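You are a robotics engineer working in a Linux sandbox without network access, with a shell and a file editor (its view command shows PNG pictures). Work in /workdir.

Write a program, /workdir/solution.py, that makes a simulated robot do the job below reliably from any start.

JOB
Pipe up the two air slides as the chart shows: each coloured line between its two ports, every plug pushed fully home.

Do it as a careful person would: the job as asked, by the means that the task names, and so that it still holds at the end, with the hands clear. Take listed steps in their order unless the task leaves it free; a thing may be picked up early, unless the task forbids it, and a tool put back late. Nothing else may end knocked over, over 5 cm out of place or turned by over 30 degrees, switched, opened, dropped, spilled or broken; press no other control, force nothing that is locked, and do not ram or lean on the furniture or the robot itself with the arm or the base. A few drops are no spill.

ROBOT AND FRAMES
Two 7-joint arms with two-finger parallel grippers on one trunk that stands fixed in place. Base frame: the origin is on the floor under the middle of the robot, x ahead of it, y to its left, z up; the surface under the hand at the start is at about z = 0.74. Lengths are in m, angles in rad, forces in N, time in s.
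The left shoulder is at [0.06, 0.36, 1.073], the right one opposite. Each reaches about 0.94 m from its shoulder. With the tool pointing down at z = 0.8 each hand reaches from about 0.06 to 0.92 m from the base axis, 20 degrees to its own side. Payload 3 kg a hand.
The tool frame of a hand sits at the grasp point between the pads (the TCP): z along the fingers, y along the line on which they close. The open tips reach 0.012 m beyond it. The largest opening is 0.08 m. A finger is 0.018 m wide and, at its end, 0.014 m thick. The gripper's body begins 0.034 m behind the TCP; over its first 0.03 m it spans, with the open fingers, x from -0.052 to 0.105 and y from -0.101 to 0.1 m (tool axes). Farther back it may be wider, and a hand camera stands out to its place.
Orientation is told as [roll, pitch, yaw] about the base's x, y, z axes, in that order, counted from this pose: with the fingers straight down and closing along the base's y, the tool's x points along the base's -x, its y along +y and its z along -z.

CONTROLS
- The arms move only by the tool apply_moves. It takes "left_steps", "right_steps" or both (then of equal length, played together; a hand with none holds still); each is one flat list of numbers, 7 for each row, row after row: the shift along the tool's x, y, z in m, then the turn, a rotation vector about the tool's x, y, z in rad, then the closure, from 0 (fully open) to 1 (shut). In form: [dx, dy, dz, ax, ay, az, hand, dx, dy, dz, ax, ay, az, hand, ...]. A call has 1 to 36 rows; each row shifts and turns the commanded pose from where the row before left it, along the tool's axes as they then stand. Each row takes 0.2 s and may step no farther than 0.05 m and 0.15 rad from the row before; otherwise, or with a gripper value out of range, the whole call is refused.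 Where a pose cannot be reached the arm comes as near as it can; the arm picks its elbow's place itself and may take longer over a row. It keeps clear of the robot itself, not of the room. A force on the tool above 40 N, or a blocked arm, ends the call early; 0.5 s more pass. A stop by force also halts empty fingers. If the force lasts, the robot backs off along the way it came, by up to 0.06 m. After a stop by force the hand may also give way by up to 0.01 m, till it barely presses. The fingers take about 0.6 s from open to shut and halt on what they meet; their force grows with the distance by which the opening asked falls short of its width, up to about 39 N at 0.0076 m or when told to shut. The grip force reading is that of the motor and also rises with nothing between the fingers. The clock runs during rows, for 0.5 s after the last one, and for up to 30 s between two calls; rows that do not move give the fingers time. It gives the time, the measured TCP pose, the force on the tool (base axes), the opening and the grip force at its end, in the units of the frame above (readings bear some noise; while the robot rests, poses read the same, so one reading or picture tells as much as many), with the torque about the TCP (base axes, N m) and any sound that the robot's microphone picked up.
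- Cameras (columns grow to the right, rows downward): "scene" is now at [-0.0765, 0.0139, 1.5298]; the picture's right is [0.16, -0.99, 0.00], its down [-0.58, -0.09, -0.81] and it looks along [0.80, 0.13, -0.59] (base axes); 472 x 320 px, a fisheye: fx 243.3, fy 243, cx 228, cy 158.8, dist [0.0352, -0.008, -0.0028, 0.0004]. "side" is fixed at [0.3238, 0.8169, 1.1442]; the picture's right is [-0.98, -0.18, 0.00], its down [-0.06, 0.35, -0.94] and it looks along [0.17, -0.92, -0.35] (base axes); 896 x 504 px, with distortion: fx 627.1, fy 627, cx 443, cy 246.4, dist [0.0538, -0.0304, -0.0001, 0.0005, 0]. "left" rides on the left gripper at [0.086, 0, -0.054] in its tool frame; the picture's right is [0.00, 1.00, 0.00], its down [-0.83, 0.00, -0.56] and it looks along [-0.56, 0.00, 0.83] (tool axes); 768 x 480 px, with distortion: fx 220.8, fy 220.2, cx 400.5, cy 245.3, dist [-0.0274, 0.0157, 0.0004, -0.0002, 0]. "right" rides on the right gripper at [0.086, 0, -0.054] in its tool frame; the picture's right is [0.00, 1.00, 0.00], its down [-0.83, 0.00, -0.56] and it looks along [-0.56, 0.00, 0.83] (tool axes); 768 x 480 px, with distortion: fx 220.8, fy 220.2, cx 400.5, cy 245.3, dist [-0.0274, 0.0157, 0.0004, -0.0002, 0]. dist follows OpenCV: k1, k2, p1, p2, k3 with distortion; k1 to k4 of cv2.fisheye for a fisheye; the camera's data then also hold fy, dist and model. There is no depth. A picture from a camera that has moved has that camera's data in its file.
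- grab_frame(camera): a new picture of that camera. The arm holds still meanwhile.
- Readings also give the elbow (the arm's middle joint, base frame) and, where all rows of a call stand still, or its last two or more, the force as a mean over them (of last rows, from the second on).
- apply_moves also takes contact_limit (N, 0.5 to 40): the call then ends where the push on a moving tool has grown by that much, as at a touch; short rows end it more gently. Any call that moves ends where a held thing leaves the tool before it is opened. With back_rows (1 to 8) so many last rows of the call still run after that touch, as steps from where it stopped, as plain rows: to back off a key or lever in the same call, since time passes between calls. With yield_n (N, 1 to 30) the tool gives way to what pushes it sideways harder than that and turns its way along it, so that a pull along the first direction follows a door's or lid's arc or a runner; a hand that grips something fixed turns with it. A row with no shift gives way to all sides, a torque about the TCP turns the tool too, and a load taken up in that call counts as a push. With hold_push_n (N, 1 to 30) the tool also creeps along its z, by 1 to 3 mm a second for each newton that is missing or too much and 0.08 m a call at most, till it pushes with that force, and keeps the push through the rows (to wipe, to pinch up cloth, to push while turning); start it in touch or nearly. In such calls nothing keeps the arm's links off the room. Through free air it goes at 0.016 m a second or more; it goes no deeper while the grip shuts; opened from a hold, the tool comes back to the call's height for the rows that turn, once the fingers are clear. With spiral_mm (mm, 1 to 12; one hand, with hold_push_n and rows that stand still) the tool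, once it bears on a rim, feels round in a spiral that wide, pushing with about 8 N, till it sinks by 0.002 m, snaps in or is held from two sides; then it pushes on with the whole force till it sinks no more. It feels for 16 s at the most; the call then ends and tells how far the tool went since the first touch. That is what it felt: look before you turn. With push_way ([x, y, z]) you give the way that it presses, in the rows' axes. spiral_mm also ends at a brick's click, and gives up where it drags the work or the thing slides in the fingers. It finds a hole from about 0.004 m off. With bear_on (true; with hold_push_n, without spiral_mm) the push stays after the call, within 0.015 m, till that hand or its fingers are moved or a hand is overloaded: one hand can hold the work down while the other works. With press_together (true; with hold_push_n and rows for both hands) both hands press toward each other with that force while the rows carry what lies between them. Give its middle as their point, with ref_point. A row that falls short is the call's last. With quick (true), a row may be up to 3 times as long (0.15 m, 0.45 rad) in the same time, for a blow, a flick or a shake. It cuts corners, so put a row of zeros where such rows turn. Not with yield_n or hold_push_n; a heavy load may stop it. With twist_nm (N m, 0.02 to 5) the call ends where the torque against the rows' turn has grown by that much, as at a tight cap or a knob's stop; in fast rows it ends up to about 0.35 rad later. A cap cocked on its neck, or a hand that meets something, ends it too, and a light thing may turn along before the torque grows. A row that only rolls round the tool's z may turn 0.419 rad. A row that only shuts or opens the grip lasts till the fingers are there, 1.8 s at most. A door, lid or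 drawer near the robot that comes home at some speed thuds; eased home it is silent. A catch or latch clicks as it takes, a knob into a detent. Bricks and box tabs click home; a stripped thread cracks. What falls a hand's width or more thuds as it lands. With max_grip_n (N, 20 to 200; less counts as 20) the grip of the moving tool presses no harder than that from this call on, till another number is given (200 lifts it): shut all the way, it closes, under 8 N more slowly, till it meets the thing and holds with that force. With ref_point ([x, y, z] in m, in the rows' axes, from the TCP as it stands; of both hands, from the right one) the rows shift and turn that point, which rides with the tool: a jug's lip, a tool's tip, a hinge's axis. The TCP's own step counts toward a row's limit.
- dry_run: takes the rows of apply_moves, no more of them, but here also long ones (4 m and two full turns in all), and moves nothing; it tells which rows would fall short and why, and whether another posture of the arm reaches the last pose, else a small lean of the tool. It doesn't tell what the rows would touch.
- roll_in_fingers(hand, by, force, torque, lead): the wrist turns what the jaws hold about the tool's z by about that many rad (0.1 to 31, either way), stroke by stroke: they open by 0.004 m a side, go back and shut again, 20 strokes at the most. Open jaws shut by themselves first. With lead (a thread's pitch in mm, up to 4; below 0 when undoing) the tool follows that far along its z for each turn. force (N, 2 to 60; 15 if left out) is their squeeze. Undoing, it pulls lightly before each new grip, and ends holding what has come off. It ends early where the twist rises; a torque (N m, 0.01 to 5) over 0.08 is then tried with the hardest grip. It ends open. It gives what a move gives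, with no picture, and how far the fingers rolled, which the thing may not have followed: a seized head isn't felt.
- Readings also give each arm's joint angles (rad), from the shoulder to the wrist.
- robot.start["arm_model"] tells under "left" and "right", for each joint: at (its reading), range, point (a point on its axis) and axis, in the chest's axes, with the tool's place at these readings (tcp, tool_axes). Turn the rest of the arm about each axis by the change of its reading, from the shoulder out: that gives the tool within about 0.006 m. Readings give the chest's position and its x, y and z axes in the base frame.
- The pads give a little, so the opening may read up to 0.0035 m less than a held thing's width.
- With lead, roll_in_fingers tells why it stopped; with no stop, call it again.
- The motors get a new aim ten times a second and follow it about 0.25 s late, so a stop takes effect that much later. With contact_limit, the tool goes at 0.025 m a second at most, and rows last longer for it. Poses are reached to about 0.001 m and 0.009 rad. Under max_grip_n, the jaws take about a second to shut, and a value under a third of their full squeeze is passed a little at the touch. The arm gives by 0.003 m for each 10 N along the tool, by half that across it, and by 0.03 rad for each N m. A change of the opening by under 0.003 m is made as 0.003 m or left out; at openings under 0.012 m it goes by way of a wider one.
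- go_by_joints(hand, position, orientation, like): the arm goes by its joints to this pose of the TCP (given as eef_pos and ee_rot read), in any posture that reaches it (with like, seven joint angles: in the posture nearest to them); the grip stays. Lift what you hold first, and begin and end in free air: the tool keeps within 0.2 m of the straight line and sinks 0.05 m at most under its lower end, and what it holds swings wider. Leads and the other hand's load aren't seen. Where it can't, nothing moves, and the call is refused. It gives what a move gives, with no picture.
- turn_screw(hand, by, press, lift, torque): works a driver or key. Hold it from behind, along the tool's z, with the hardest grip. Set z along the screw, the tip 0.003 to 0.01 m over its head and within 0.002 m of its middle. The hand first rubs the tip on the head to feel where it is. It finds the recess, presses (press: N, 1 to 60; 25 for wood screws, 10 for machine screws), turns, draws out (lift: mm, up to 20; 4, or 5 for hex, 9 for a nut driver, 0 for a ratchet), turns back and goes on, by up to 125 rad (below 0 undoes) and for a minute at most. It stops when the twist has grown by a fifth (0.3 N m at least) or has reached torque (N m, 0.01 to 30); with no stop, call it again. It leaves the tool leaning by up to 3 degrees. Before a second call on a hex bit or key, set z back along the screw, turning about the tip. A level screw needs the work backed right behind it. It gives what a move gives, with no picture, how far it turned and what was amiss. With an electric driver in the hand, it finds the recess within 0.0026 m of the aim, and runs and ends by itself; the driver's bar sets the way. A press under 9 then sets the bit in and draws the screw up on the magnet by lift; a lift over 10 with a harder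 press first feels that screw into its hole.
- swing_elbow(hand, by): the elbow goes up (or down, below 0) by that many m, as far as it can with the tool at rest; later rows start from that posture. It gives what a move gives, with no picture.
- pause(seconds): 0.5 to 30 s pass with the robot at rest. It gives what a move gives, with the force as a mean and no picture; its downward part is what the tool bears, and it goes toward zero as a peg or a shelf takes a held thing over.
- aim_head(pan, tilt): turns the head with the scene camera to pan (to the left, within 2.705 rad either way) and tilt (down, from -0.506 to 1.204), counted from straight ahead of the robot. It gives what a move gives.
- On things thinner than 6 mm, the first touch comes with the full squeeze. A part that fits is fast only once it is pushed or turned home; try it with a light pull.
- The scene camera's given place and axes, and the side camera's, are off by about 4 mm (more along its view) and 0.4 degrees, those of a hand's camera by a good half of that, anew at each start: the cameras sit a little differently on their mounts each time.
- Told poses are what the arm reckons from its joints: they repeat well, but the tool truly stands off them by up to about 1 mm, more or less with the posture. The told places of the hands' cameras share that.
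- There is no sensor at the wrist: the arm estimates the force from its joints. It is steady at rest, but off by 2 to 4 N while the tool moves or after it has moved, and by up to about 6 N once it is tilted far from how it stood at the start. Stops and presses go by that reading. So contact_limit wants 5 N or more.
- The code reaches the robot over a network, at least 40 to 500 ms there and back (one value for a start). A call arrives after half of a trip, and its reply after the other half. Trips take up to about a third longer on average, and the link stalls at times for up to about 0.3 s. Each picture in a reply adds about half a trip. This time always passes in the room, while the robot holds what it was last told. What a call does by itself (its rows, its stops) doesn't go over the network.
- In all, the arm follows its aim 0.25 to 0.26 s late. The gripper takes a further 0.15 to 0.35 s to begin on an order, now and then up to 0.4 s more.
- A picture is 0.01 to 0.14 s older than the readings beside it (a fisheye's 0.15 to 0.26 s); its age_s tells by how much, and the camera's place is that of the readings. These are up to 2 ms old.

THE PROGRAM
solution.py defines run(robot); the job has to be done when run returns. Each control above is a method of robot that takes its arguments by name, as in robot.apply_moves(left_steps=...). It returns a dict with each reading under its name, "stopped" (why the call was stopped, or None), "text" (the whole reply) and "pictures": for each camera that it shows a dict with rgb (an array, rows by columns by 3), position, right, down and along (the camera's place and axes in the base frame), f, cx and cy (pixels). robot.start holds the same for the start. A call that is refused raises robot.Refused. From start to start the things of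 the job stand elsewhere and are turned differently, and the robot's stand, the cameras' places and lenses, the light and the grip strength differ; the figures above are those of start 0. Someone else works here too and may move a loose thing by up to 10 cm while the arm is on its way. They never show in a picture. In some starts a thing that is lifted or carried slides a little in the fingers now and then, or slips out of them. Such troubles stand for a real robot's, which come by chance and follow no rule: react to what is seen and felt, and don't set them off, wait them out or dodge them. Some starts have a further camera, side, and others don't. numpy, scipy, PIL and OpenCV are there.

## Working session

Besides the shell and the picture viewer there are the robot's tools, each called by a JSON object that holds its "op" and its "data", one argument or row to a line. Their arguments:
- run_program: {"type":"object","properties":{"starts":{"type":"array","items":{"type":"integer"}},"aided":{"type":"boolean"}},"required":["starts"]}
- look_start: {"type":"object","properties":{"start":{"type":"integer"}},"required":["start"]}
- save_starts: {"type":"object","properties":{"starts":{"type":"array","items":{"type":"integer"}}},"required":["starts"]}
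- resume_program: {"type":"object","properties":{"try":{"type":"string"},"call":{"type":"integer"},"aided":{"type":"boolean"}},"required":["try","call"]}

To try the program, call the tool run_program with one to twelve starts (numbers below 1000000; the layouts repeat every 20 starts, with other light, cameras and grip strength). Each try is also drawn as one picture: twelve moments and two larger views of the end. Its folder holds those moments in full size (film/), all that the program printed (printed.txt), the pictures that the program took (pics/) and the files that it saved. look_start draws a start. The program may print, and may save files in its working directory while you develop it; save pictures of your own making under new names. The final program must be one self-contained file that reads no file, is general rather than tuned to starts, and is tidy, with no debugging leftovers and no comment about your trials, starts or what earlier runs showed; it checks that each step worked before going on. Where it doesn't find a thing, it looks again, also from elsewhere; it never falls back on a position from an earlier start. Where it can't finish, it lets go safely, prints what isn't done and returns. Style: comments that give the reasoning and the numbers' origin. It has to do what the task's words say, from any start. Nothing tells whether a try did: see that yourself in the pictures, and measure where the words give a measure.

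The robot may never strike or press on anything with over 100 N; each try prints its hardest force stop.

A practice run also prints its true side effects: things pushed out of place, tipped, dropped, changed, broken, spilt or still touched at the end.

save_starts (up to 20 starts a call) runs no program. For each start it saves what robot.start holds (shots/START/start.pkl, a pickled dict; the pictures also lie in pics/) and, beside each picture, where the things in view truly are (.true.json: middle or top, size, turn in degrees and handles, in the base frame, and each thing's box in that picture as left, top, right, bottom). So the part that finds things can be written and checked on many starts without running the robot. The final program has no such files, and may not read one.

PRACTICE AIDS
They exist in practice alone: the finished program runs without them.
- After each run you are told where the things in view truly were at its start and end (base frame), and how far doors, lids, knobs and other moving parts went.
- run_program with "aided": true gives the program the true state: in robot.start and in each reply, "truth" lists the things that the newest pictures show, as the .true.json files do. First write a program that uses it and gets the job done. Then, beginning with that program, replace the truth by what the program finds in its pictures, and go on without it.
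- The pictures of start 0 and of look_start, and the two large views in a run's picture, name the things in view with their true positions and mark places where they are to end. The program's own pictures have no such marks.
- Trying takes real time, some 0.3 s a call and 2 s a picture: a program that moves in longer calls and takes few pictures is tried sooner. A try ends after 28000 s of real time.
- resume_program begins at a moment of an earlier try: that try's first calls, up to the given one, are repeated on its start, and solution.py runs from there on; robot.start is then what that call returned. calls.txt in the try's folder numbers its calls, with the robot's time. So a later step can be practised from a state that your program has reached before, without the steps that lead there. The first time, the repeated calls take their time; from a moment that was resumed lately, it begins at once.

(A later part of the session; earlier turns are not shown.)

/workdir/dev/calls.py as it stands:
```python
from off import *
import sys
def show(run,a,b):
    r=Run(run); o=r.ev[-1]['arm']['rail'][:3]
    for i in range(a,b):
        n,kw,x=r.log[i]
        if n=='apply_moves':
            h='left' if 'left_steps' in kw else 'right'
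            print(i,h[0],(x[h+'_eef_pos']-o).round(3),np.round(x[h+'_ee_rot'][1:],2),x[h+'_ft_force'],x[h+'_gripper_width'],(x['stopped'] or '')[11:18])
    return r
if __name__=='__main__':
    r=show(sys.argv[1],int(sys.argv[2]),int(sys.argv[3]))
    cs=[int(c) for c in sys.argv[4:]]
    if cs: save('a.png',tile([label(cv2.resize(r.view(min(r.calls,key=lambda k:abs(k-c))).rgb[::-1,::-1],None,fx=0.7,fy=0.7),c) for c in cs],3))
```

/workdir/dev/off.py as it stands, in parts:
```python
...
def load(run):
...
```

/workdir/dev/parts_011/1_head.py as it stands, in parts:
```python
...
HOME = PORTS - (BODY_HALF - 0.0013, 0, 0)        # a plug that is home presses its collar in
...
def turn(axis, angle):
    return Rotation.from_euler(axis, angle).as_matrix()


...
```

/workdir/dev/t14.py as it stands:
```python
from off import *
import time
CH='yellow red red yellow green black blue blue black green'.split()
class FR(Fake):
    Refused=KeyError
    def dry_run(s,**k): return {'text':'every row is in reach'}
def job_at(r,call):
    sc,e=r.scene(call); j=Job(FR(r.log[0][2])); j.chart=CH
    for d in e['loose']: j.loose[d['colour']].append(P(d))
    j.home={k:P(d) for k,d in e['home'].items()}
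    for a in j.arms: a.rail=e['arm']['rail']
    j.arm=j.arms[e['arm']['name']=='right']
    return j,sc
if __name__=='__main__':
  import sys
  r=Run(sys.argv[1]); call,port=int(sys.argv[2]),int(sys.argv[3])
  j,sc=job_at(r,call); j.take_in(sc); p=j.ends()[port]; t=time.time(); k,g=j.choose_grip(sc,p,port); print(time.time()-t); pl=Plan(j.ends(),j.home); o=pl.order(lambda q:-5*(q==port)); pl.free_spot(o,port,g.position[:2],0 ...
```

View /workdir/runs/011_start53/film.png

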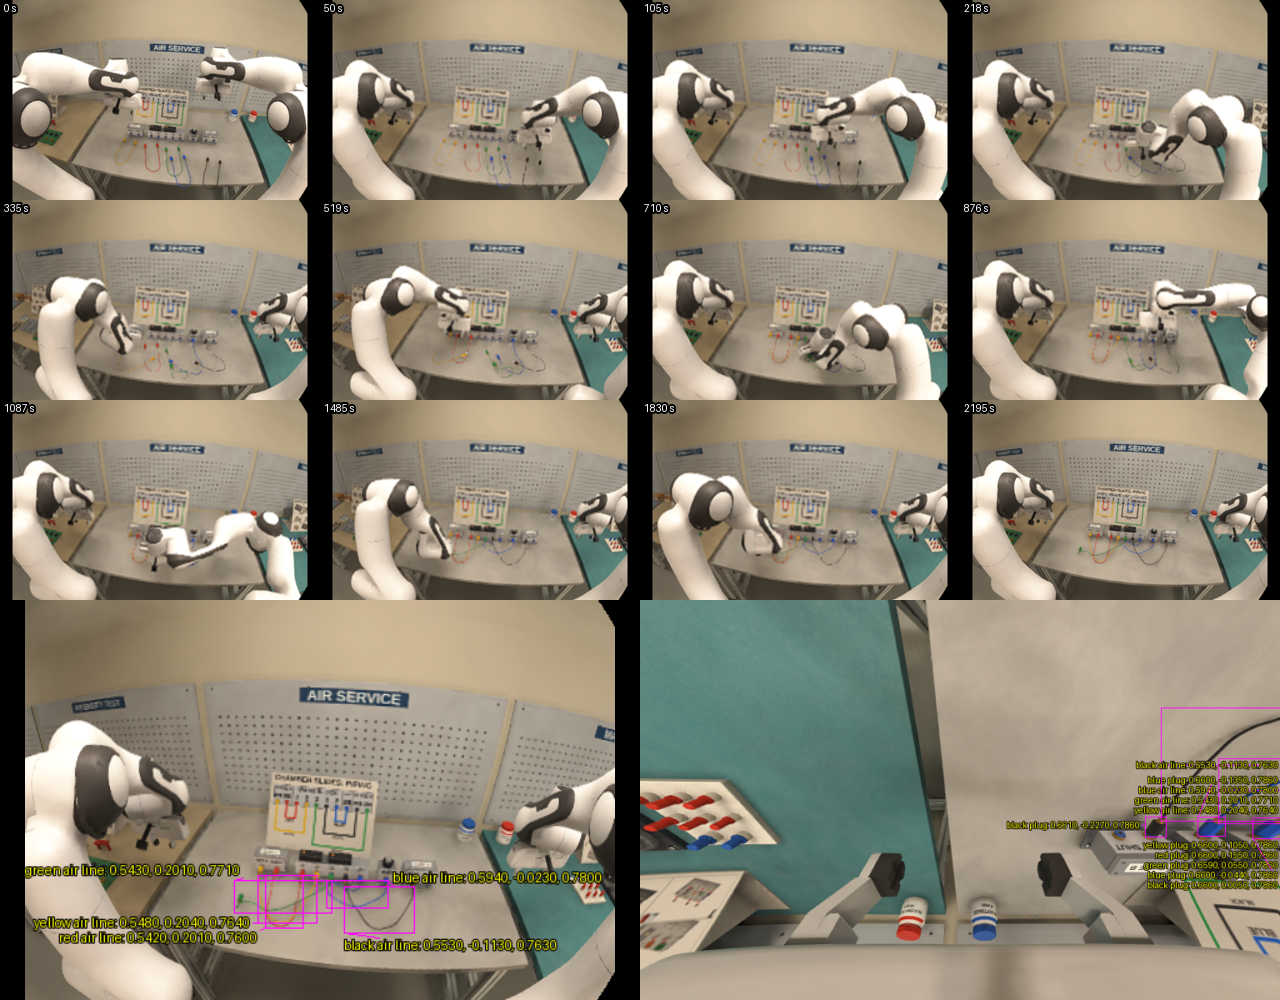

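```bash
cd /workdir/dev; cat dec.py off.py; sed -n '/^\[81[0-9]\]/,$p' ../runs/011_start53/notes.txt | cut -c1-200 | head -40
```

```text
"""python3 dec.py run:call:port ...  -> top view + obstacle points + chosen grip"""
from t14 import *
import sys
ims=[]
for a in sys.argv[1:]:
    run,call,port=a.split(':'); r=Run(run if '_' in run else sorted(glob.glob(f'../runs/*_start{run}'))[-1].split('/')[-1]); call=int(call); port=int(port)
    j,sc=job_at(r,call); p=j.ends().get(port); v=sc.views[0]; y0=p.position[1] if p else sc.views[-1].position[1]; res=0.0008
    im=ortho(v,y0,z=0.012,w=0.32,x0=0.01,h=0.3,res=res); px=lambda q:np.c_[(y0+0.16-q[:,1])/res,(0.01-q[:,0])/res].round().astype(np.int32)
    if p:
        o=sc.others(p)
        for q,z in zip(px(o),o[:,2]): cv2.circle(im,tuple(q.tolist()),0,(0,255,255) if z<0.015 else (255,0,255))
        cv2.polylines(im,[px(p.tube)],False,(255,255,255),1)
        try:
            k,g=j.choose_grip(sc,p,port)
            for s,gap in zip((1,-1),g.gaps): cv2.polylines(im,[px(g.position+g.ahead*p.heading+np.array([(-.009,s*gap,.012),(.009,s*gap,.012),(.009,s*(gap+.014),.012),(-.009,s*(gap+.014),.012)])@g.axes.T)],True,(255,128,0),1)
            a+=' %s %.1f %s'%(k,g.risk,'' if g.clean else 'D')+(' ahead %.2f'%g.ahead if g.ahead else '')+(' aside' if g.aside else '')
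        except Failure as f: print(f)
    ims.append(label(im,a))
save('a.png',tile(ims,4))
"""offline loader: rebuild Views from a run's log.pkl + pics"""
import sol, pickle, glob, json, cv2, numpy as np
from sol import *
np.set_printoptions(suppress=True,precision=4,linewidth=200)
def save(f,im): cv2.imwrite(f,np.ascontiguousarray(im[...,::-1]) if im.ndim==3 else im)
def zoom(im,f): return cv2.resize(im,None,fx=f,fy=f,interpolation=cv2.INTER_CUBIC)
class Fake:
    def __init__(s,start): s.start=start
def load(run):
    d=glob.glob(f'/workdir/runs/{run}')[0]; log=pickle.load(open(d+'/log.pkl','rb'))
    files=sorted([f for f in glob.glob(d+'/pics/*.png') if not f.split('/')[-1].startswith('000_')],key=lambda f:int(f.split('/')[-1].split('_')[0]))
    arms={n:Arm(Fake(log[0][2]),n) for n in SIDES}; views=[]; last=log[0][2]; k=0
    for i,(n,kw,rep) in enumerate(log):
        if 'left_eef_pos' in rep: last=rep
        if n=='grab_frame':
            c=kw['camera']; f=files[k]; k+=1
            if c not in arms: continue
            p=dict(rep['pictures'][c]); p['rgb']=cv2.imread(f)[...,::-1].copy(); arms[c].reply=last
            v=View(arms[c],p); v.call=i; v.truth=rep.get('truth'); v.file=f; views.append(v)
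    return arms,views,log
def truth(layout):
    T={}
    for c in ['scene','left','right','side']:
        for t in json.load(open(f'/workdir/shots/{layout%20}/pics/000_{c}.true.json'))['things']: T[(t['name'],tuple(t['centre']))]=t
    return list(T.values())
RGB={'yellow':(230,190,0),'red':(230,0,0),'green':(0,170,0),'blue':(0,60,255),'black':(0,0,0)}
def draw_scene(sc,plugs,f=3,thr=0.55):
    im=np.full(sc.grid.shape[:2]+(3,),255,np.uint8); im[~sc.shown]=225
    for c in ['black','yellow','red','green','blue']:
        m=sc.solid[c]>thr; im[m]=RGB[c]; lo=m&(sc.height[c]<0.009); im[lo]=(np.array(RGB[c])*0.45+140)
    im=cv2.resize(im,None,fx=f,fy=f,interpolation=cv2.INTER_NEAREST)
    px=lambda p: (((np.array(p)[...,:2]-sc.corner)/sc.CELL+0.5)*f)[...,::-1].astype(np.int32)
    for p in plugs:
        cv2.polylines(im,[px(p.tube)],False,(255,0,255),1); cv2.arrowedLine(im,tuple(px(p.position).tolist()),tuple(px(p.along(0.03)).tolist()),(255,0,255),1)
    return im[::-1,::-1].copy()
def draw_plug(v,p,f=4,half=40):
    c=v.project(p.position).astype(int); o=c-half
    im=cv2.getRectSubPix((255*np.clip(v.balanced*0.8,0,1)**0.7).astype(np.uint8),(2*half+1,2*half+1),tuple(map(float,c))); im=zoom(im,f)
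    for pr in (sol.BODY,sol.FERRULE):
        q=((v.project(p.position+pr.corners@p.axes.T)-o+0.5)*f-0.5).round().astype(int)
        fac=((v.position-p.position)@p.axes@pr.normals.T>pr.offsets)[pr.edge_faces].any(1)
        for a,b in pr.edges[fac]: cv2.line(im,tuple(q[a].tolist()),tuple(q[b].tolist()),(0,255,255),1)
    return im[::-1,::-1]
def tile(ims,n):
    h=max(i.shape[0] for i in ims); w=max(i.shape[1] for i in ims); ims=[np.pad(i,((0,h-i.shape[0]),(0,w-i.shape[1]),(0,0))) for i in ims]
    ims+=[ims[0]*0]*(-len(ims)%n); return np.vstack([np.hstack(ims[i:i+n]) for i in range(0,len(ims),n)])
class Run:
    def __init__(s,run):
        s.d=d=glob.glob(f'/workdir/runs/{run}')[0]; s.log=pickle.load(open(d+'/log.pkl','rb')); s.ev=pickle.load(open(d+'/events.pkl','rb'))
        files=sorted([f for f in glob.glob(d+'/pics/*.png') if not f.split('/')[-1].startswith('000_')],key=lambda f:int(f.split('/')[-1].split('_')[0]))
        s.calls=[i for i,l in enumerate(s.log) if l[0]=='grab_frame']; s.files=dict(zip(s.calls,files[-len(s.calls):]))
    def view(s,call,arm=None):
        c=s.log[call][1]['camera']
        if arm is None: arm=min([e for e in s.ev if e['arm']['name']==c],key=lambda e:abs(e['call']-call))['arm']
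        a=Arm(Fake(s.log[0][2]),c); a.rail,a.mount,a.bias=arm['rail'],arm['mount'],arm['bias']
        a.reply=next(l[2] for l in s.log[call::-1] if 'left_eef_pos' in l[2])
        p=dict(s.log[call][2]['pictures'][c]); p['rgb']=cv2.imread(s.files[call])[...,::-1].copy()
        v=View(a,p); v.call=call; v.truth=s.log[call][2].get('truth'); return v
    def scene(s,call):
        e=[e for e in s.ev if e['kind']=='scene' and e['call']<=call][-1]
        k=e.get('calls') or [c for c in s.calls if c<=e['call']][-8 if e['n']==4 else -e['n']:][:e['n']]
        return Scene([s.view(c,e['arm']) for c in k]),e
def P(d):
    p=Plug(d['colour'],d['position'],d['axes'],d['quality']); p.tube=d['tube']; return p
def ortho(v,y0,z=0.02,w=0.5,x0=0.03,h=0.3,res=0.001):
    X,Y=np.mgrid[0:int(h/res),0:int(w/res)]*res; pts=np.dstack([x0-X,y0+w/2-Y,0*X+z])
    return (255*np.clip(sample(v.balanced,v.project(pts))*0.8,0,1)**0.7).astype(np.uint8)
def label(im,t):
    im=np.ascontiguousarray(im); cv2.putText(im,str(t),(3,14),0,0.5,(255,0,255),1,cv2.LINE_AA); return im
[810] laid [-0.1426  0.3285  0.0658] False [ 3.2012 -0.7952  0.1   ]
[816] plan 9:0.2
[817] untwist left [0.487  0.2502 0.9697] [1.552, 0.3, -0.953, 2.304, 2.368, -0.565, -1.246]
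[818] untwisted [0.297, -0.168, -0.045, 2.548, -0.012, 0.759, 0.265]
[828] PORT 9 left green [-0.0748  0.3076  0.008 ] -0.43 q 1.15 body 0.18 [0.0171 0.0171] 0.03 ahead 0.0 clean yaw -0.43 0
[832]   hover q 0.70 d [1.4 0.1 0.9] [-0.04 -0.06  0.02] tip [ 1.1 -1.1  2.4] true_err [ 0.5 -1.3 -0.2]
[835] grip 0.0154 28.0 [ 0.0002  0.0001 -0.0003] [ 2.5001 -0.0963  1.2   ]
[836] spot 9 [-0.0766  0.3084] 0.002 [-0.1166  0.3284] 0.43 1.26 was 1.37
[838] laid [-0.1166  0.3275  0.0801] False [2.2986 0.9034 1.2   ]
[844] plan 9:0.2
[853] PORT 9 left green [-0.1135  0.3261  0.008 ] 0.0 q 1.26 body 0.0 [0.0171 0.0171] 0.0 ahead 0.0 clean yaw 0.0 0
[857]   hover q 0.55 d [ 0.3 -0.5  0.8] [ 0.03 -0.06 -0.05] tip [ 0.5 -0.5  2.9] true_err [ 0.1 -0.2 -0.1]
[860] grip 0.0154 28.2 [-0.0002  0.0008 -0.0004] [2.0995 0.3031 2.    ]
[861] spot 9 [-0.1155  0.3261] 0.002 [-0.1155  0.3461] -0.0 1.24 was 0.06
[863] laid [-0.1155  0.3466  0.0804] False [ 2.498   1.3037 -0.8   ]
[869] plan 9:0.2
[878] PORT 9 left green [-0.1113  0.3408  0.008 ] 0.08 q 1.27 body 0.0 [0.0171 0.0171] 0.0 ahead 0.0 clean yaw 0.08 0
[882]   hover q 0.59 d [1.1 0.1 0.6] [-0.01 -0.09 -0.02] tip [1.2 0.5 2.9] true_err [ 1.1  0.1 -0.6]
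[885] grip 0.0154 28.3 [0.0002 0.0001 0.0003] [2.0991 0.6031 1.1   ]
[886] spot 9 [-0.1133  0.3406] 0.002 [-0.1133  0.3406] -0.08 1.23 was 0.01
[888] laid [-0.1131  0.3402  0.08  ] False [ 2.497   2.0037 -1.8   ]
[894] plan 9:0.2
[903] PORT 9 left green [-0.1094  0.3381  0.008 ] 0.04 q 1.28 body 0.0 [0.0171 0.0171] 0.0 ahead 0.0 clean yaw 0.04 0
[907]   hover q 0.66 d [-1.1 -0.3  1. ] [ 0.06 -0.09 -0.03] tip [-0.8  0.   3.5] true_err [-1.1 -1.   0. ]
[910] grip 0.0154 27.9 [-0.0004  0.0003  0.0006] [ 1.6998  0.1025 -0.2   ]
[911] spot 9 [-0.1114  0.338 ] 0.002 [-0.1114  0.338 ] -0.04 1.23 was 0.01
[913] laid [-0.1117  0.3378  0.0807] False [ 1.8978  1.5028 -0.4   ]
[919] plan 9:0.2
[928] PORT 9 left green [-0.11   0.337  0.008] 0.02 q 1.27 body 0.0 [0.0171 0.0171] 0.0 ahead 0.0 clean yaw 0.02 0
[932]   hover q 0.64 d [ 0.5 -0.4  0.7] [ 0.04 -0.1  -0.03] tip [ 0.8 -0.1  3.4] true_err [-0.  -0.4 -0.3]
[935] grip 0.0154 28.2 [-0.0003  0.0005  0.0002] [2.5988 0.8039 0.1   ]
[936] spot 9 [-0.112   0.3369] 0.002 [-0.112   0.3369] -0.02 1.23 was 0.01
[938] laid [-0.1125  0.3374  0.0798] False [ 1.2015 -0.9982 -0.7   ]
[944] plan 9:0.2
[953] PORT 9 left green [-0.1076  0.3351  0.008 ] 0.02 q 1.24 body 0.0 [0.0171 0.0171] 0.0 ahead 0.0 clean yaw 0.02 0
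[957]   hover q 0.65 d [ 0.5 -0.4  0.5] [ 0.05 -0.07 -0.02] tip [ 0.7 -0.   2.4] true_err [ 0.3 -0.3 -0.5]
[960] grip 0.0154 27.8 [0.0003 0.0005 0.0007] [ 1.2007 -0.4982  0.8   ]
[961] spot 9 [-0.1096  0.335 ] 0.002 [-0.1096  0.335 ] -0.02 1.24 was 0.02
[963] laid [-0.1096  0.3356  0.0796] False [2.4    0.0036 1.3   ]
[969] plan 9:0.2
```

```bash
cd /workdir/dev; sed -i "s/\[-8 if e\['n'\]==4 else -e\['n'\]:\]/[-8 if e['call']<43 else -e['n']:]/" off.py; python3 dec.py 53:310:6 53:418:6 53:476:6 53:510:5 53:549:9 53:628:9 53:660:9 53:695:9 53:722:9 53:749:9 53:802:9 53:828:9 > /dev/null; python3 calls.py 011_start53 730 745
```

```text
730 l [-0.165 -0.018  0.017] [-0.42  0.  ] [2.1, 0.5, 0.7] 0.0319 
731 l [-0.165 -0.018  0.017] [-0.42  0.  ] [2.1, 0.4, 0.8] 0.0158 
732 l [-0.204 -0.018  0.018] [-0.42  0.  ] [4.8, -1.8, 0.3] 0.0158 
733 l [-0.231 -0.018  0.078] [-0.42  0.  ] [2.4, -0.1, 0.4] 0.0158 
735 l [-0.164  0.002  0.08 ] [-0.42 -0.  ] [1.9, -1.0, -1.0] 0.0158 
736 l [-0.164  0.002  0.019] [-0.42 -0.  ] [3.2, -0.2, 0.1] 0.0158 
737 l [-0.164  0.002  0.019] [-0.42 -0.  ] [2.5, -0.2, -0.4] 0.0277 
738 l [-0.176  0.002  0.043] [-0.42 -0.  ] [3.0, -0.1, -0.5] 0.0279 
739 l [-0.211  0.002  0.125] [-0.42 -0.  ] [2.4, 0.8, 0.3] 0.0499 
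740 l [-0.212  0.062  0.125] [-0.42 -0.  ] [2.0, -1.5, -0.7] 0.0799 
741 l [-0.212 -0.057  0.125] [-0.42 -0.  ] [0.5, 1.4, 0.7] 0.0799 
742 l [-0.104  0.073  0.135] [ 0.4 -0. ] [-0.6, -1.2, 1.5] 0.0799 
744 l [-0.175  0.002  0.135] [ 0.4 -0. ] [1.6, 0.8, 0.4] 0.0799 
```

View /workdir/dev/a.png

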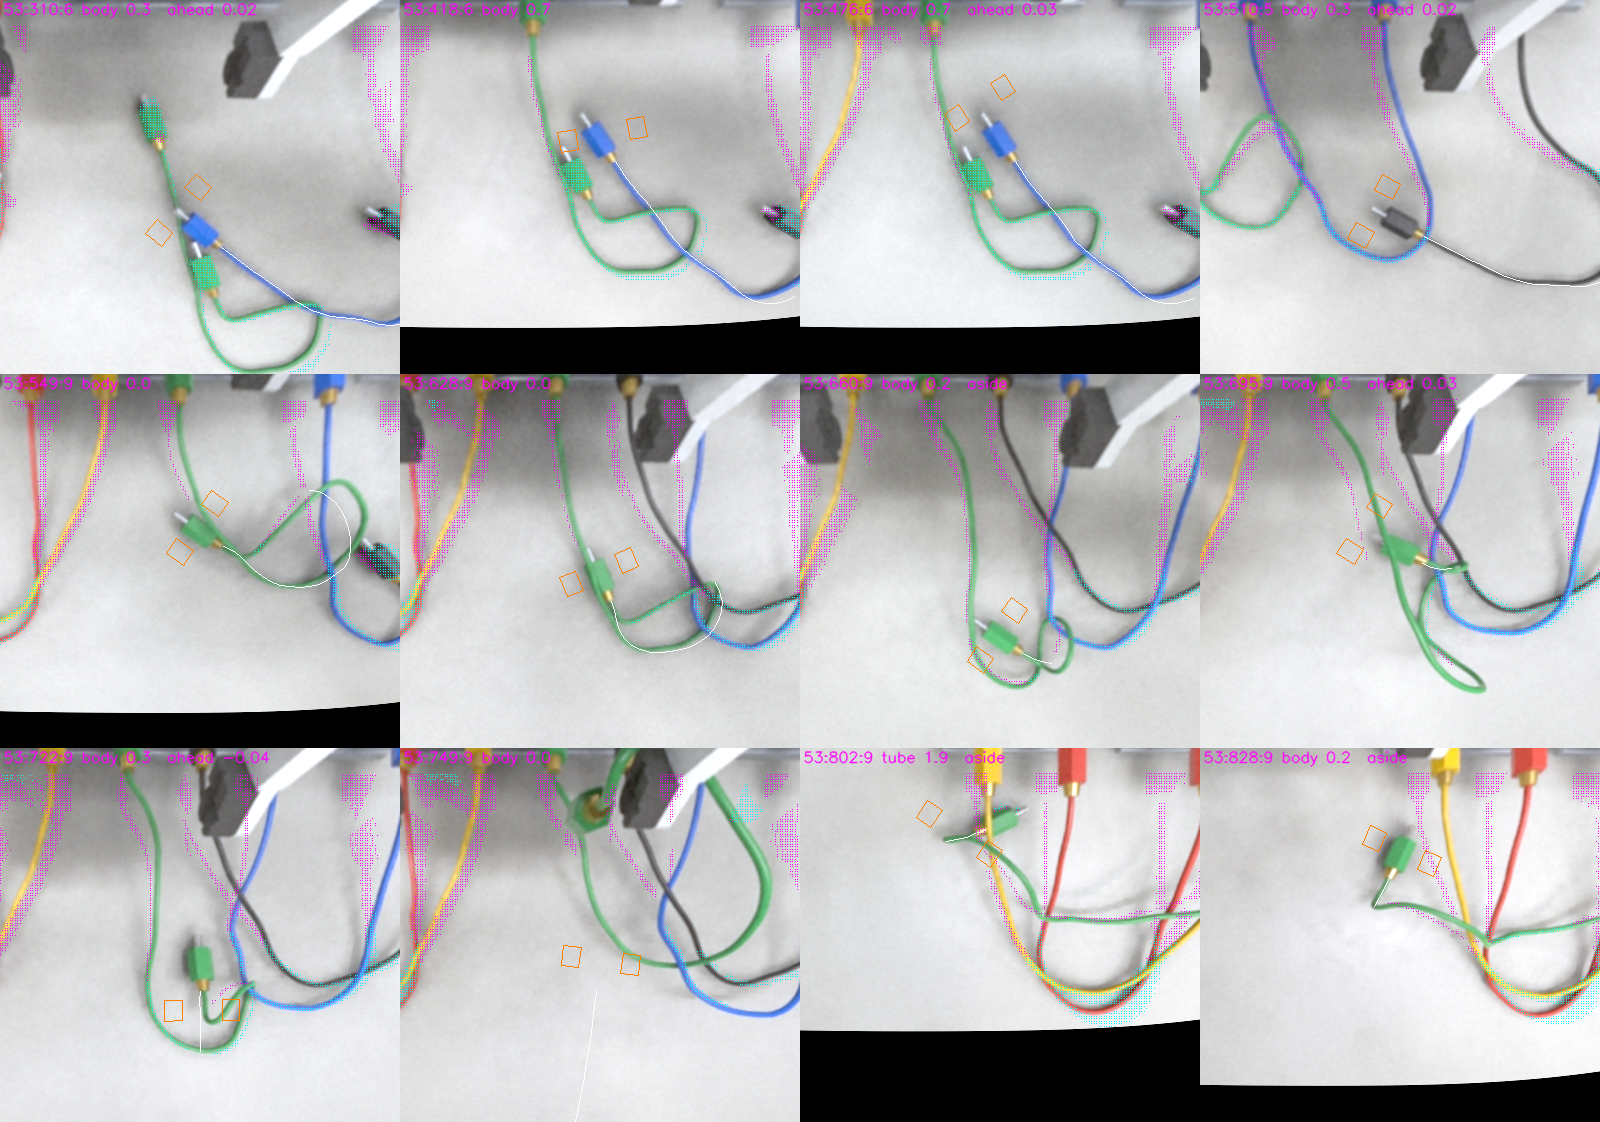

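```bash
cd /workdir/dev; sed -n '/^\[4[0-9][0-9]\]/,$p' ../runs/011_start77/notes.txt | grep -v untwist | cut -c1-170; python3 dec.py 77:208:6 77:322:6 77:411:4 77:450:9 77:476:9 77:539:9 41:416:9 41:465:9 >/dev/null; ls ../runs/011_start77/film
```

```text
[402] PORT 4 left green [-0.1504  0.009   0.008 ] 0.48 q 1.21 body 0.7 [0.0171 0.0131] 0.0 ahead -0.03 clean yaw 0.48 0
[402] plan 4:0.5 9:0.8
[411] PORT 4 left green [-0.1506  0.009   0.008 ] 0.48 q 1.23 body 0.71 [0.0171 0.0161] 0.0 ahead -0.04 clean yaw 0.48 0
[415]   hover q 0.94 d [ 0.8  0.5 -0.4] [ 0.02 -0.01 -0.01] tip [ 0.6  0.6 -0.1] true_err [ 1.4  0.5 -0.3]
[419] grip 0.017 34.8 [-0.0003  0.0006  0.0007] [-4.4     0.0015 -0.3   ]
[428]   held q 0.55 d [-0.4 -0.3 -0. ] [ 0.01 -0.03  0.02] tip [-0.5  0.2  0.8] true_err [-0.1  0.   0.6]
[428] kept [-0.0002  0.0002  0.0008]
[430] push True [-0.0132  0.0451  0.055 ] [-5.3999  0.3019 -1.6   ] 0.017 701.5
[431] tug True 3.459611515148342e-08 [-1.4     0.0005 -2.5   ]
[437] plan 9:0.8
[450] PORT 9 right green [-0.0836  0.0155  0.008 ] 0.69 q 1.2 body 0.92 [0.0186 0.0186] 0.05 ahead 0.0 clean yaw 0.59 0
[454]   hover q 1.00 d [ 3.5 -3.   0.3] [-0.    0.05 -0.1 ] tip [ 6.1 -2.3 -1.2] true_err [ 1.2 -1.8 -1. ]
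[457] grip 0.017 35.0 [-0.0003 -0.0004 -0.0001] [-0.6  0.4  0.3]
[459] FAIL relay True 0.017 [ 0.2998  3.7    -0.6   ] [-0.0989 -0.0587  0.076 ] stopped in row 3 (right hand): the force on the tool changed by as much as was asked; the 
[459] spot 9 [-0.0852  0.0142] 0.002 [-0.1352  0.0017] -0.69 0.6 was 1.97
[461] laid [-0.1371  0.0007  0.0806] False [-1.   0.1  1.4]
[462] FAIL the plug could not be brought home
[467] plan 9:1.3
[476] PORT 9 right green [-0.1059  0.0046  0.008 ] 0.32 q 1.09 body 0.34 [0.0186 0.0176] 0.0 ahead 0.0 clean yaw 0.42 0
[480]   hover q 0.91 d [1.5 2.  0.7] [0.04 0.07 0.08] tip [-0.1  4.3 -1.2] true_err [ 2.3  2.5 -0.3]
[483] grip 0.0174 34.9 [-0.0005  0.0007  0.0004] [-2.0001  1.4999  0.9   ]
[491]   held q 0.72 d [ 3.  -0.2  2.2] [ 0.04  0.02 -0.01] tip [ 3.  -0.4  1.5] true_err [ 3.1 -0.2  1.3]
[491] kept [ 0.0012 -0.0004  0.0015]
[493] push False [-0.0212 -0.291   0.0563] [-2.8001  2.8999  0.4   ] 0.0174 834.1
[494] tug True -9.999999988546948e-05 [ 3.7999  2.9002 -1.5   ]
[502]   held q 0.60 d [-0.   0.5  2.5] [-0.07  0.02  0.01] tip [-0.   0.8  2. ] true_err [-0.1  0.3  1.8]
[502] slid [-0.      0.0008  0.002 ]
[504] push False [-0.0191 -0.2917  0.0548] [-3.6     0.7998  0.9   ] 0.0174 852.0
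[505] tug True 0.0 [0.3999 1.9    0.5   ]
[513]   held q 0.51 d [-0.3  0.4  2.6] [-0.06  0.02  0.01] tip [-0.3  0.7  2. ] true_err [-0.3  0.6  1.1]
[513] kept [-0.0001  0.0007  0.002 ]
[515] push False [-0.0195 -0.2918  0.0549] [-1.4001  1.7999 -0.4   ] 0.0174 869.9
[516] tug True -9.999521174839168e-05 [ 4.5999  2.0002 -1.8   ]
[518] FAIL relay True 0.0174 [-0.1001  2.9    -0.4   ] [-0.0391 -0.2902  0.0547] None
[518] spot 9 [-0.1078  0.004 ] 0.002 [-0.1578 -0.0022] -0.32 0.3 was 1.45
[520] laid [-0.1575 -0.0026  0.0803] False [-0.1001  1.5    -0.4   ]
[521] FAIL the plug could not be brought home
[526] plan 9:0.2
[539] PORT 9 right green [-0.1783 -0.0394  0.008 ] -1.68 q 1.22 body 0.71 [0.0186 0.0186] 0.0 ahead 0.0 clean yaw -1.78 0
[543]   hover q 1.02 d [ 1.8 -2.2 -0.3] [-0.1   0.01 -0.02] tip [-3.  -1.4  0. ] true_err [-1.4 -2.1 -0.4]
[546] grip 0.0152 35.0 [0.0001 0.0001 0.0015] [-1.2001  2.2999  1.8   ]
[554]   held q 0.27 d [ 3.3 -0.2  2.5] [-0.08 -0.08 -0.02] tip [ 3.2 -0.6  4.6] true_err [ 2.  -0.2  2.3]
[554] slid [ 0.0013 -0.0006  0.0046]
[556] push True [-0.0149 -0.2927  0.0558] [-4.8001  2.9998  0.7   ] 0.0152 973.6
[557] tug True 0.0 [ 0.9999  2.9    -0.2   ]
[575]   check8 q 1.03 d [ 1.7 -0.1 -0.6] [-0.03 -0.06 -0.02] tip [ 1.6 -0.7  0.8] true_err [ 2.  -0.4 -0.1]
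[575]   check7 q 1.35 d [ 1.6  0.2 -0.5] [-0.01 -0.04 -0.01] tip [ 1.6 -0.1  0.6] true_err [ 2.  -0.2 -0.1]
[575]   check6 q 1.29 d [ 1.3  0.2 -0. ] [ 0.06 -0.04  0.  ] tip [1.3 0.3 1.1] true_err [ 1.7 -0.1  0.4]
[575]   check5 q 0.89 d [ 0.5  0.  -0.9] [0.23 0.   0.03] tip [ 0.5  0.7 -1. ] true_err [ 0.9 -0.2 -0.5]
[575]   check9 q 1.17 d [1.3 0.4 0.1] [-0.49 -0.03  0.  ] tip [1.2 0.4 1. ] true_err [1.6 0.1 0.6]
[585]   check2 q 1.38 d [ 0.5 -0.1 -1.1] [-0.   -0.03 -0.01] tip [ 0.5 -0.2 -0.3] true_err [ 1.  -0.2 -0.9]
[585]   check3 q 1.14 d [ 0.3  0.2 -0.7] [0.04 0.   0.01] tip [ 0.3  0.4 -0.7] true_err [ 0.8  0.1 -0.5]
[585]   check1 q 1.36 d [ 0.7 -0.4 -1. ] [-0.01 -0.01  0.01] tip [ 0.7 -0.2 -0.7] true_err [ 1.2 -0.4 -0.9]
[585]   check0 q 1.16 d [ 0.5 -0.2 -0.8] [-0.09  0.01 -0.01] tip [ 0.5 -0.5 -0.9] true_err [ 0.9 -0.3 -0.6]
[585]   check4 q 1.29 d [-0.9 -0.3 -0.9] [-0.11 -0.04  0.01] tip [-0.9 -0.   0.2] true_err [ 1.6 -0.4 -0.7]
00_0s.png
01_38s.png
02_75s.png
03_113s.png
04_167s.png
05_239s.png
06_335s.png
07_466s.png
08_648s.png
09_758s.png
10_888s.png
11_1032s.png
```

View /workdir/dev/a.png

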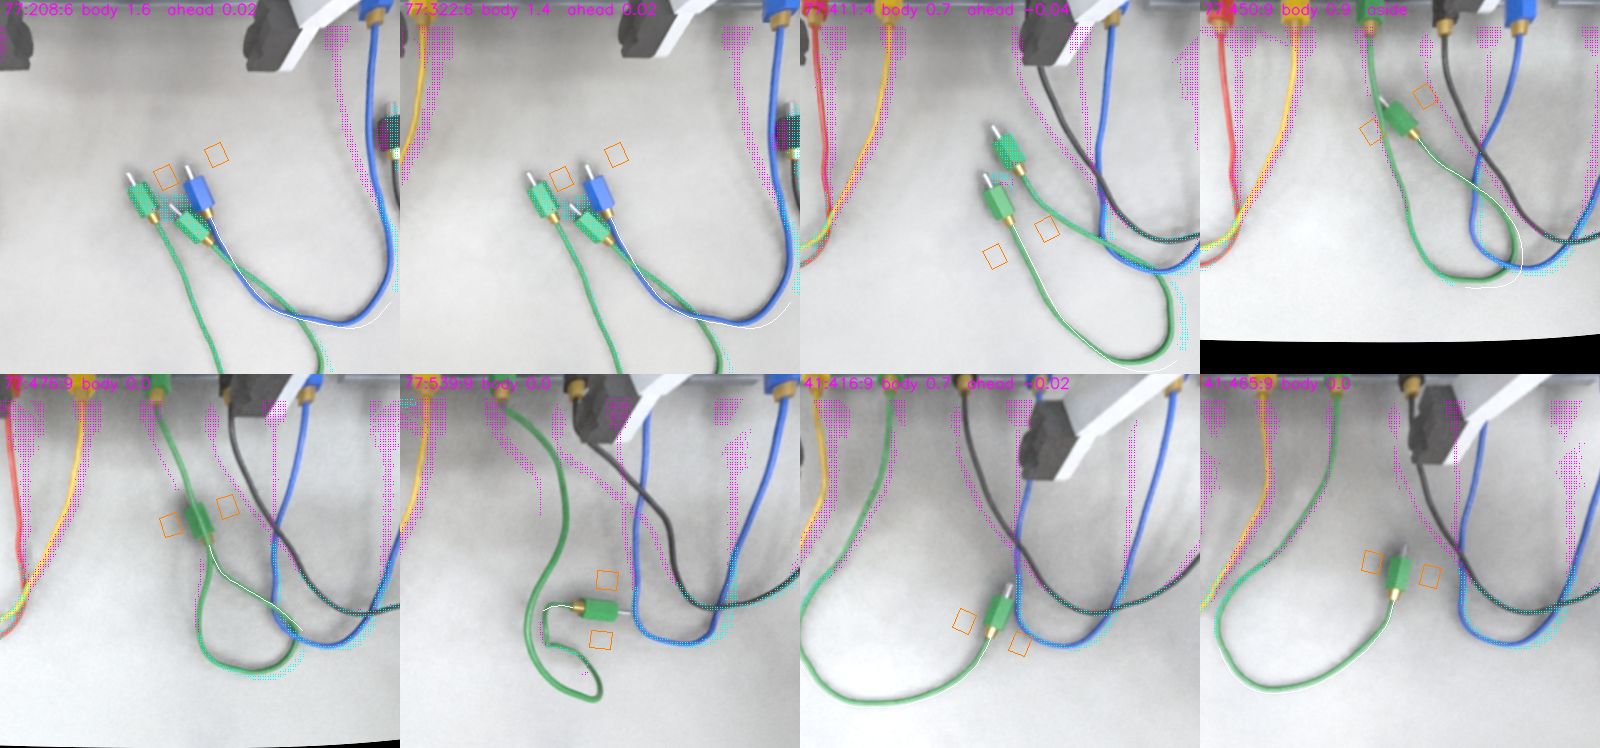

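```bash
cd /workdir/dev; cat > t23.py <<'E'
from off import *
import sys
rows=[]
for d in sorted(sum([glob.glob(f'../runs/{a}_start*') for a in sys.argv[1:]],[])):
    try: log=pickle.load(open(d+'/log.pkl','rb')); ev=pickle.load(open(d+'/events.pkl','rb'))
    except Exception as e: continue
    ch=[e for e in ev if e['kind'].startswith('check')][-10:]
    s=''
    for e in sorted(ch,key=lambda e:e['kind']):
        port=int(e['kind'][5:]); dx=(e['plug']['position'][0]-HOME[port,0])*1000
        rail=e['arm']['rail']; c=rail[:3]+turn('z',rail[3])@HOME[port]
        t=[x for l in log[e['call']-7:e['call']+1] if l[2].get('truth') for x in (l[2]['truth']['things'] if isinstance(l[2]['truth'],dict) else l[2]['truth']) if x['name']==e['plug']['colour']+' plug']
        tx=min(t,key=lambda x:np.linalg.norm(c-x['centre']))['centre'][0] if t else np.nan
        s+=' %4.1f(%2.0f)'%(dx,((tx-0.61+0.025)%0.05-0.025)*1000)
    print(d[8:].ljust(13),s)
E
python3 t23.py 009 010 011
```

```text
009_start20     0.7( 0)  1.1( 0)  1.1( 0)  0.7( 0)  1.2( 0)  1.3( 0)  1.5( 0)  1.7( 0)  1.3( 0)  1.5( 0)
009_start21     0.6( 0)  0.7( 0)  1.1( 0)  0.3( 0)  1.9( 0)  1.8( 0)  1.9( 0)  1.7( 0)  1.4( 0)  1.4( 0)
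009_start23     1.0( 0)  1.0( 0)  1.2( 0)  0.9( 0)  1.7( 0)  1.1( 0)  2.2( 0)  2.0( 0)  1.9( 0)  1.7( 0)
009_start26     0.7(-0)  0.6(-0)  0.2(-0) -0.5(-0)  1.8( 1) -0.5(-1)  2.4(-10)  1.6( 1)
009_start27     0.3( 0)  0.9( 0)  0.8( 0)  0.4( 0)  1.5( 0)  1.6( 0)  1.6( 0)  1.8( 0)  1.4( 1)  1.8( 1)
009_start29     0.2( 0)  0.5( 0)  0.7( 0)  0.1( 0)  1.6( 0)  1.6( 0)  1.5( 0)  1.7( 1)  1.6( 1)  1.4( 1)
009_start33     0.6( 0)  0.6( 0)  0.7( 0)  0.2( 0)  1.8( 0)  0.9( 0)  0.7( 0)  1.2( 0) -0.8(-1)  1.1( 0)
009_start37   
010_start22    -0.2( 0)  1.1( 0)  1.5( 0) -0.2( 0)
010_start28     0.3( 0)  0.6( 0)  0.7( 0)  0.5( 0)  1.6( 0)  1.6( 0)  1.6( 1)  1.6( 1)  2.2( 1)  2.0( 1)
010_start30     0.7(-0)  0.5(-0)  0.8(-0)  0.5(-0)  0.8(-0)  1.0(-0)  1.0(-0)  2.0( 1)  1.6( 1)  1.2(-0)
010_start31     0.5(-0)  0.5(-0)  0.5(-0)  0.2(-0)  1.4(-0)  0.6(-0)  1.0(-0)  1.5( 1)  1.5( 1)  1.6(-0)
010_start32     0.9( 0)  0.8( 0)  0.7( 0)  0.4( 0)  0.3( 0)  1.7( 1)  1.7( 1)  1.7( 1)  1.6( 1)  1.3( 1)
010_start34     0.7( 0)  0.9( 0)  1.0( 0)  0.5( 0)  2.1( 0)  1.1( 0)  1.5( 0)  1.6( 0)  1.4( 0)  1.4( 0)
010_start35     0.4(-0)  0.7(-0)  0.7(-0)  0.1(-0)  0.4(-0)  1.0(-0)  1.5(-0)  1.3( 1)  1.4( 1)  1.1( 1)
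010_start36     0.5( 0)  0.8( 0)  0.9( 0)  0.2( 0)  1.5( 0)  1.7( 0)  1.2( 1)  1.6( 1)  1.4( 1)  1.4( 1)
010_start38     0.5( 0)  0.8( 0)  0.6( 0)  0.2( 0)  1.5( 0)  1.6( 0)  1.7( 0)  2.2( 0)  2.2( 0)  2.5( 0)
010_start39     1.0(-0)  1.0(-0)  1.8(-0)  0.8(-0)  1.2(-0) -0.2(-0)  1.2(-0)  1.4( 1)
010_start46   
010_start57   
011_start24     1.0( 0)  1.0( 0)  1.0( 0)  0.7( 0)  1.7( 0)  1.9( 0)  1.9( 0)  1.7( 1)  1.5( 1)  1.6( 1)
011_start25    -0.1(-0)  0.2(-0)  0.5(-0)  0.4(-0)  1.8(-0)  0.2(-0)  0.8(-0)  1.0( 1)  1.2( 1)  1.4( 1)
011_start41     0.7( 0)  0.9( 0)  0.6( 0)  0.2( 0)  1.5( 0)  1.5( 0)  1.6( 1)  1.8( 1)  1.9( 1)  1.4( 0)
011_start43     0.6( 0)  0.8( 0)  0.8( 0)  0.3( 0)  1.6( 0)  0.7( 0)  1.8( 0)  2.0( 1)  1.9( 1)  1.9( 1)
011_start49     1.4( 0)  1.2( 0)  1.6( 0)  1.0( 0)  2.3( 0)  1.9( 0)  2.0( 0)  2.0( 1)  1.6( 1)  1.1( 0)
011_start50     0.7(-0)  0.8(-0)  0.4(-0) -0.0(-0)  0.6(-0)  0.6(-0)  1.9(-0)  1.7( 1)  1.5(-0)  1.8( 1)
011_start51     0.3(-0)  1.4(-0)  0.6(-0)  0.4(-0)  0.4(-0)  0.7(-0)  1.5(-0)  1.9(-0)  1.9(-0)  1.4(-0)
011_start53   
011_start54     0.1( 0)  0.7( 0)  0.6( 0)  0.6( 0)  1.4( 0)  1.6( 0)  1.8( 1)  1.8( 1)  1.5( 1)  1.6( 1)
011_start59     0.8(-0)  1.2(-0)  1.0(-0)  0.6(-0)  1.6(-0)  1.8(-0)  1.3(-0)  1.5(-0)  0.5(-0)  1.7(-0)
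011_start66     0.3(-0)  0.5(-0)  0.9(-0)  0.9(-0)  1.4(-0)  0.6(-0)  1.8(-0)  1.7( 1)  1.2( 1)  1.2( 1)
011_start77     0.5( 0)  0.7( 0)  0.5( 0)  0.3( 0) -0.9(-2)  0.5( 0)  1.3( 0)  1.6( 0)  1.7( 0)  1.3( 0)
```

```bash
cd /workdir/dev; cat > t24.py <<'E'
import pickle,glob,numpy as np
np.set_printoptions(suppress=True,precision=2,linewidth=200)
ok=0; big=[]
for d in sorted(glob.glob('../runs/01[01]_start*')):
    log=pickle.load(open(d+'/log.pkl','rb')); last=log[0][2]
    for i,(n,kw,rep) in enumerate(log):
        if n=='go_by_joints':
            h=kw['hand']; a=np.array(last[h+'_joint angles']); b=np.array(rep[h+'_joint angles'])
            if abs(b[2])>0.8 or abs(b[4])>1.5: print(d[8:],i,h[0],np.array(kw['position']),a[:3],b[:3],round(rep['time']-last['time'],1)); txt=rep['text']
            else:
                ok+=1
                if abs(a[2])>2.2: big.append((h[0],a[2].item(),b[2].item()))
        if 'left_eef_pos' in rep: last=rep
print(ok,big); print(txt[:600])
E
python3 t24.py
```

```text
010_start31 213 l [0.53 0.52 0.97] [ 2.02  0.01 -2.35] [ 2.02  0.01 -2.34] 5.4
010_start31 215 l [0.53 0.52 0.97] [ 2.02  0.02 -2.34] [ 2.    0.02 -2.33] 5.3
010_start34 120 r [ 0.39 -0.11  0.97] [ 2.47  0.26 -1.43] [-0.2  -0.35  0.86] 5.1
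010_start34 402 r [ 0.41 -0.09  0.97] [ 2.09  0.17 -1.03] [-0.36 -0.33  1.03] 4.7
010_start34 437 r [ 0.53 -0.55  0.97] [ 1.91 -0.02 -2.29] [ 2.5  -0.02 -2.88] 5.4
010_start34 439 r [ 0.53 -0.55  0.97] [ 2.49 -0.02 -2.88] [ 2.48 -0.02 -2.86] 5.4
010_start36 150 r [ 0.53 -0.55  0.97] [ 2.02 -0.02 -2.4 ] [ 2.5  -0.02 -2.88] 5.5
010_start36 152 r [ 0.53 -0.55  0.97] [ 2.49 -0.02 -2.88] [ 2.48 -0.01 -2.86] 5.4
010_start36 219 r [ 0.53 -0.55  0.97] [ 2.01 -0.01 -2.4 ] [ 2.   -0.01 -2.39] 4.7
010_start36 221 r [ 0.53 -0.55  0.97] [ 2.   -0.02 -2.39] [ 2.49 -0.02 -2.88] 4.7
010_start36 372 r [ 0.53 -0.55  0.97] [ 2.44 -0.02 -2.82] [ 2.42 -0.02 -2.81] 5.3
010_start36 374 r [ 0.53 -0.55  0.97] [ 2.42 -0.02 -2.8 ] [ 2.4  -0.02 -2.79] 5.4
011_start49 195 r [ 0.53 -0.55  0.97] [ 1.92 -0.03 -2.3 ] [ 2.38 -0.02 -2.76] 5.6
011_start49 197 r [ 0.53 -0.55  0.97] [ 2.37 -0.02 -2.76] [ 2.36 -0.02 -2.74] 5.4
011_start51 315 l [0.53 0.52 0.97] [ 2.07  0.02 -2.4 ] [ 2.43  0.02 -2.76] 5.5
011_start51 317 l [0.53 0.52 0.97] [ 2.43  0.01 -2.75] [ 2.41  0.01 -2.74] 5.2
011_start51 358 l [0.53 0.52 0.97] [ 2.39  0.02 -2.72] [ 2.37  0.01 -2.7 ] 5.8
011_start51 360 l [0.53 0.52 0.97] [ 2.37  0.02 -2.7 ] [ 2.36  0.02 -2.68] 5.0
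011_start53 337 r [ 0.53 -0.55  0.97] [ 1.99 -0.01 -2.37] [ 1.98 -0.02 -2.36] 5.4
011_start53 339 r [ 0.53 -0.55  0.97] [ 1.98 -0.02 -2.36] [ 2.49 -0.01 -2.88] 4.6
011_start53 394 r [ 0.53 -0.55  0.97] [ 2.47 -0.02 -2.85] [ 2.45 -0.02 -2.83] 5.3
011_start53 396 r [ 0.53 -0.55  0.97] [ 2.45 -0.02 -2.83] [ 2.43 -0.02 -2.81] 5.3
011_start53 568 r [ 0.53 -0.55  0.97] [ 2.   -0.02 -2.38] [ 1.99 -0.02 -2.37] 4.6
011_start53 570 r [ 0.53 -0.55  0.97] [ 1.99 -0.02 -2.37] [ 2.49 -0.02 -2.88] 4.6
011_start53 648 r [ 0.53 -0.55  0.97] [ 1.99 -0.02 -2.37] [ 1.98 -0.01 -2.37] 5.4
011_start53 650 r [ 0.53 -0.55  0.97] [ 1.98 -0.02 -2.36] [ 2.49 -0.01 -2.88] 4.6
101 [('r', -2.403, -0.047), ('l', -2.33, -0.024), ('l', -2.412, -0.188), ('r', -2.278, -0.489), ('l', -2.215, -0.14), ('r', -2.349, -0.182), ('l', -2.313, -0.286), ('l', -2.272, -0.147), ('l', -2.438, -0.063), ('r', -2.285, -0.55), ('r', -2.351, -0.541)]
time: 1014.1
left_eef_pos: [0.5287, 0.5698, 0.9695]
left_ee_rot: [-0.005, 0.0, 0.0]
left_ft_force: [1.7, 1.6, 0.9]
left_wrist_torque: [-0.29, 0.23, 0.01]
left_gripper_width: 0.0801
left_grip_force: 0.1
left_joint angles: [-0.271, 0.037, -0.152, 2.307, 0.016, 0.801, -0.431]
left_elbow: [0.1461, 0.3969, 1.3859]
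right_eef_pos: [0.5297, -0.55, 0.9701]
right_ee_rot: [-0.003, -0.003, 0.005]
right_ft_force: [-0.2, 0.9, 1.3]
right_wrist_torque: [-0.03, 0.3, 0.08]
right_gripper_width: 0.0801
right_grip_force: 0.0
right_joint angles: [2.491, -0.014, -2.875, 2.337, -0.007, 0.785, -0.382]
right_elbow: [0.
```

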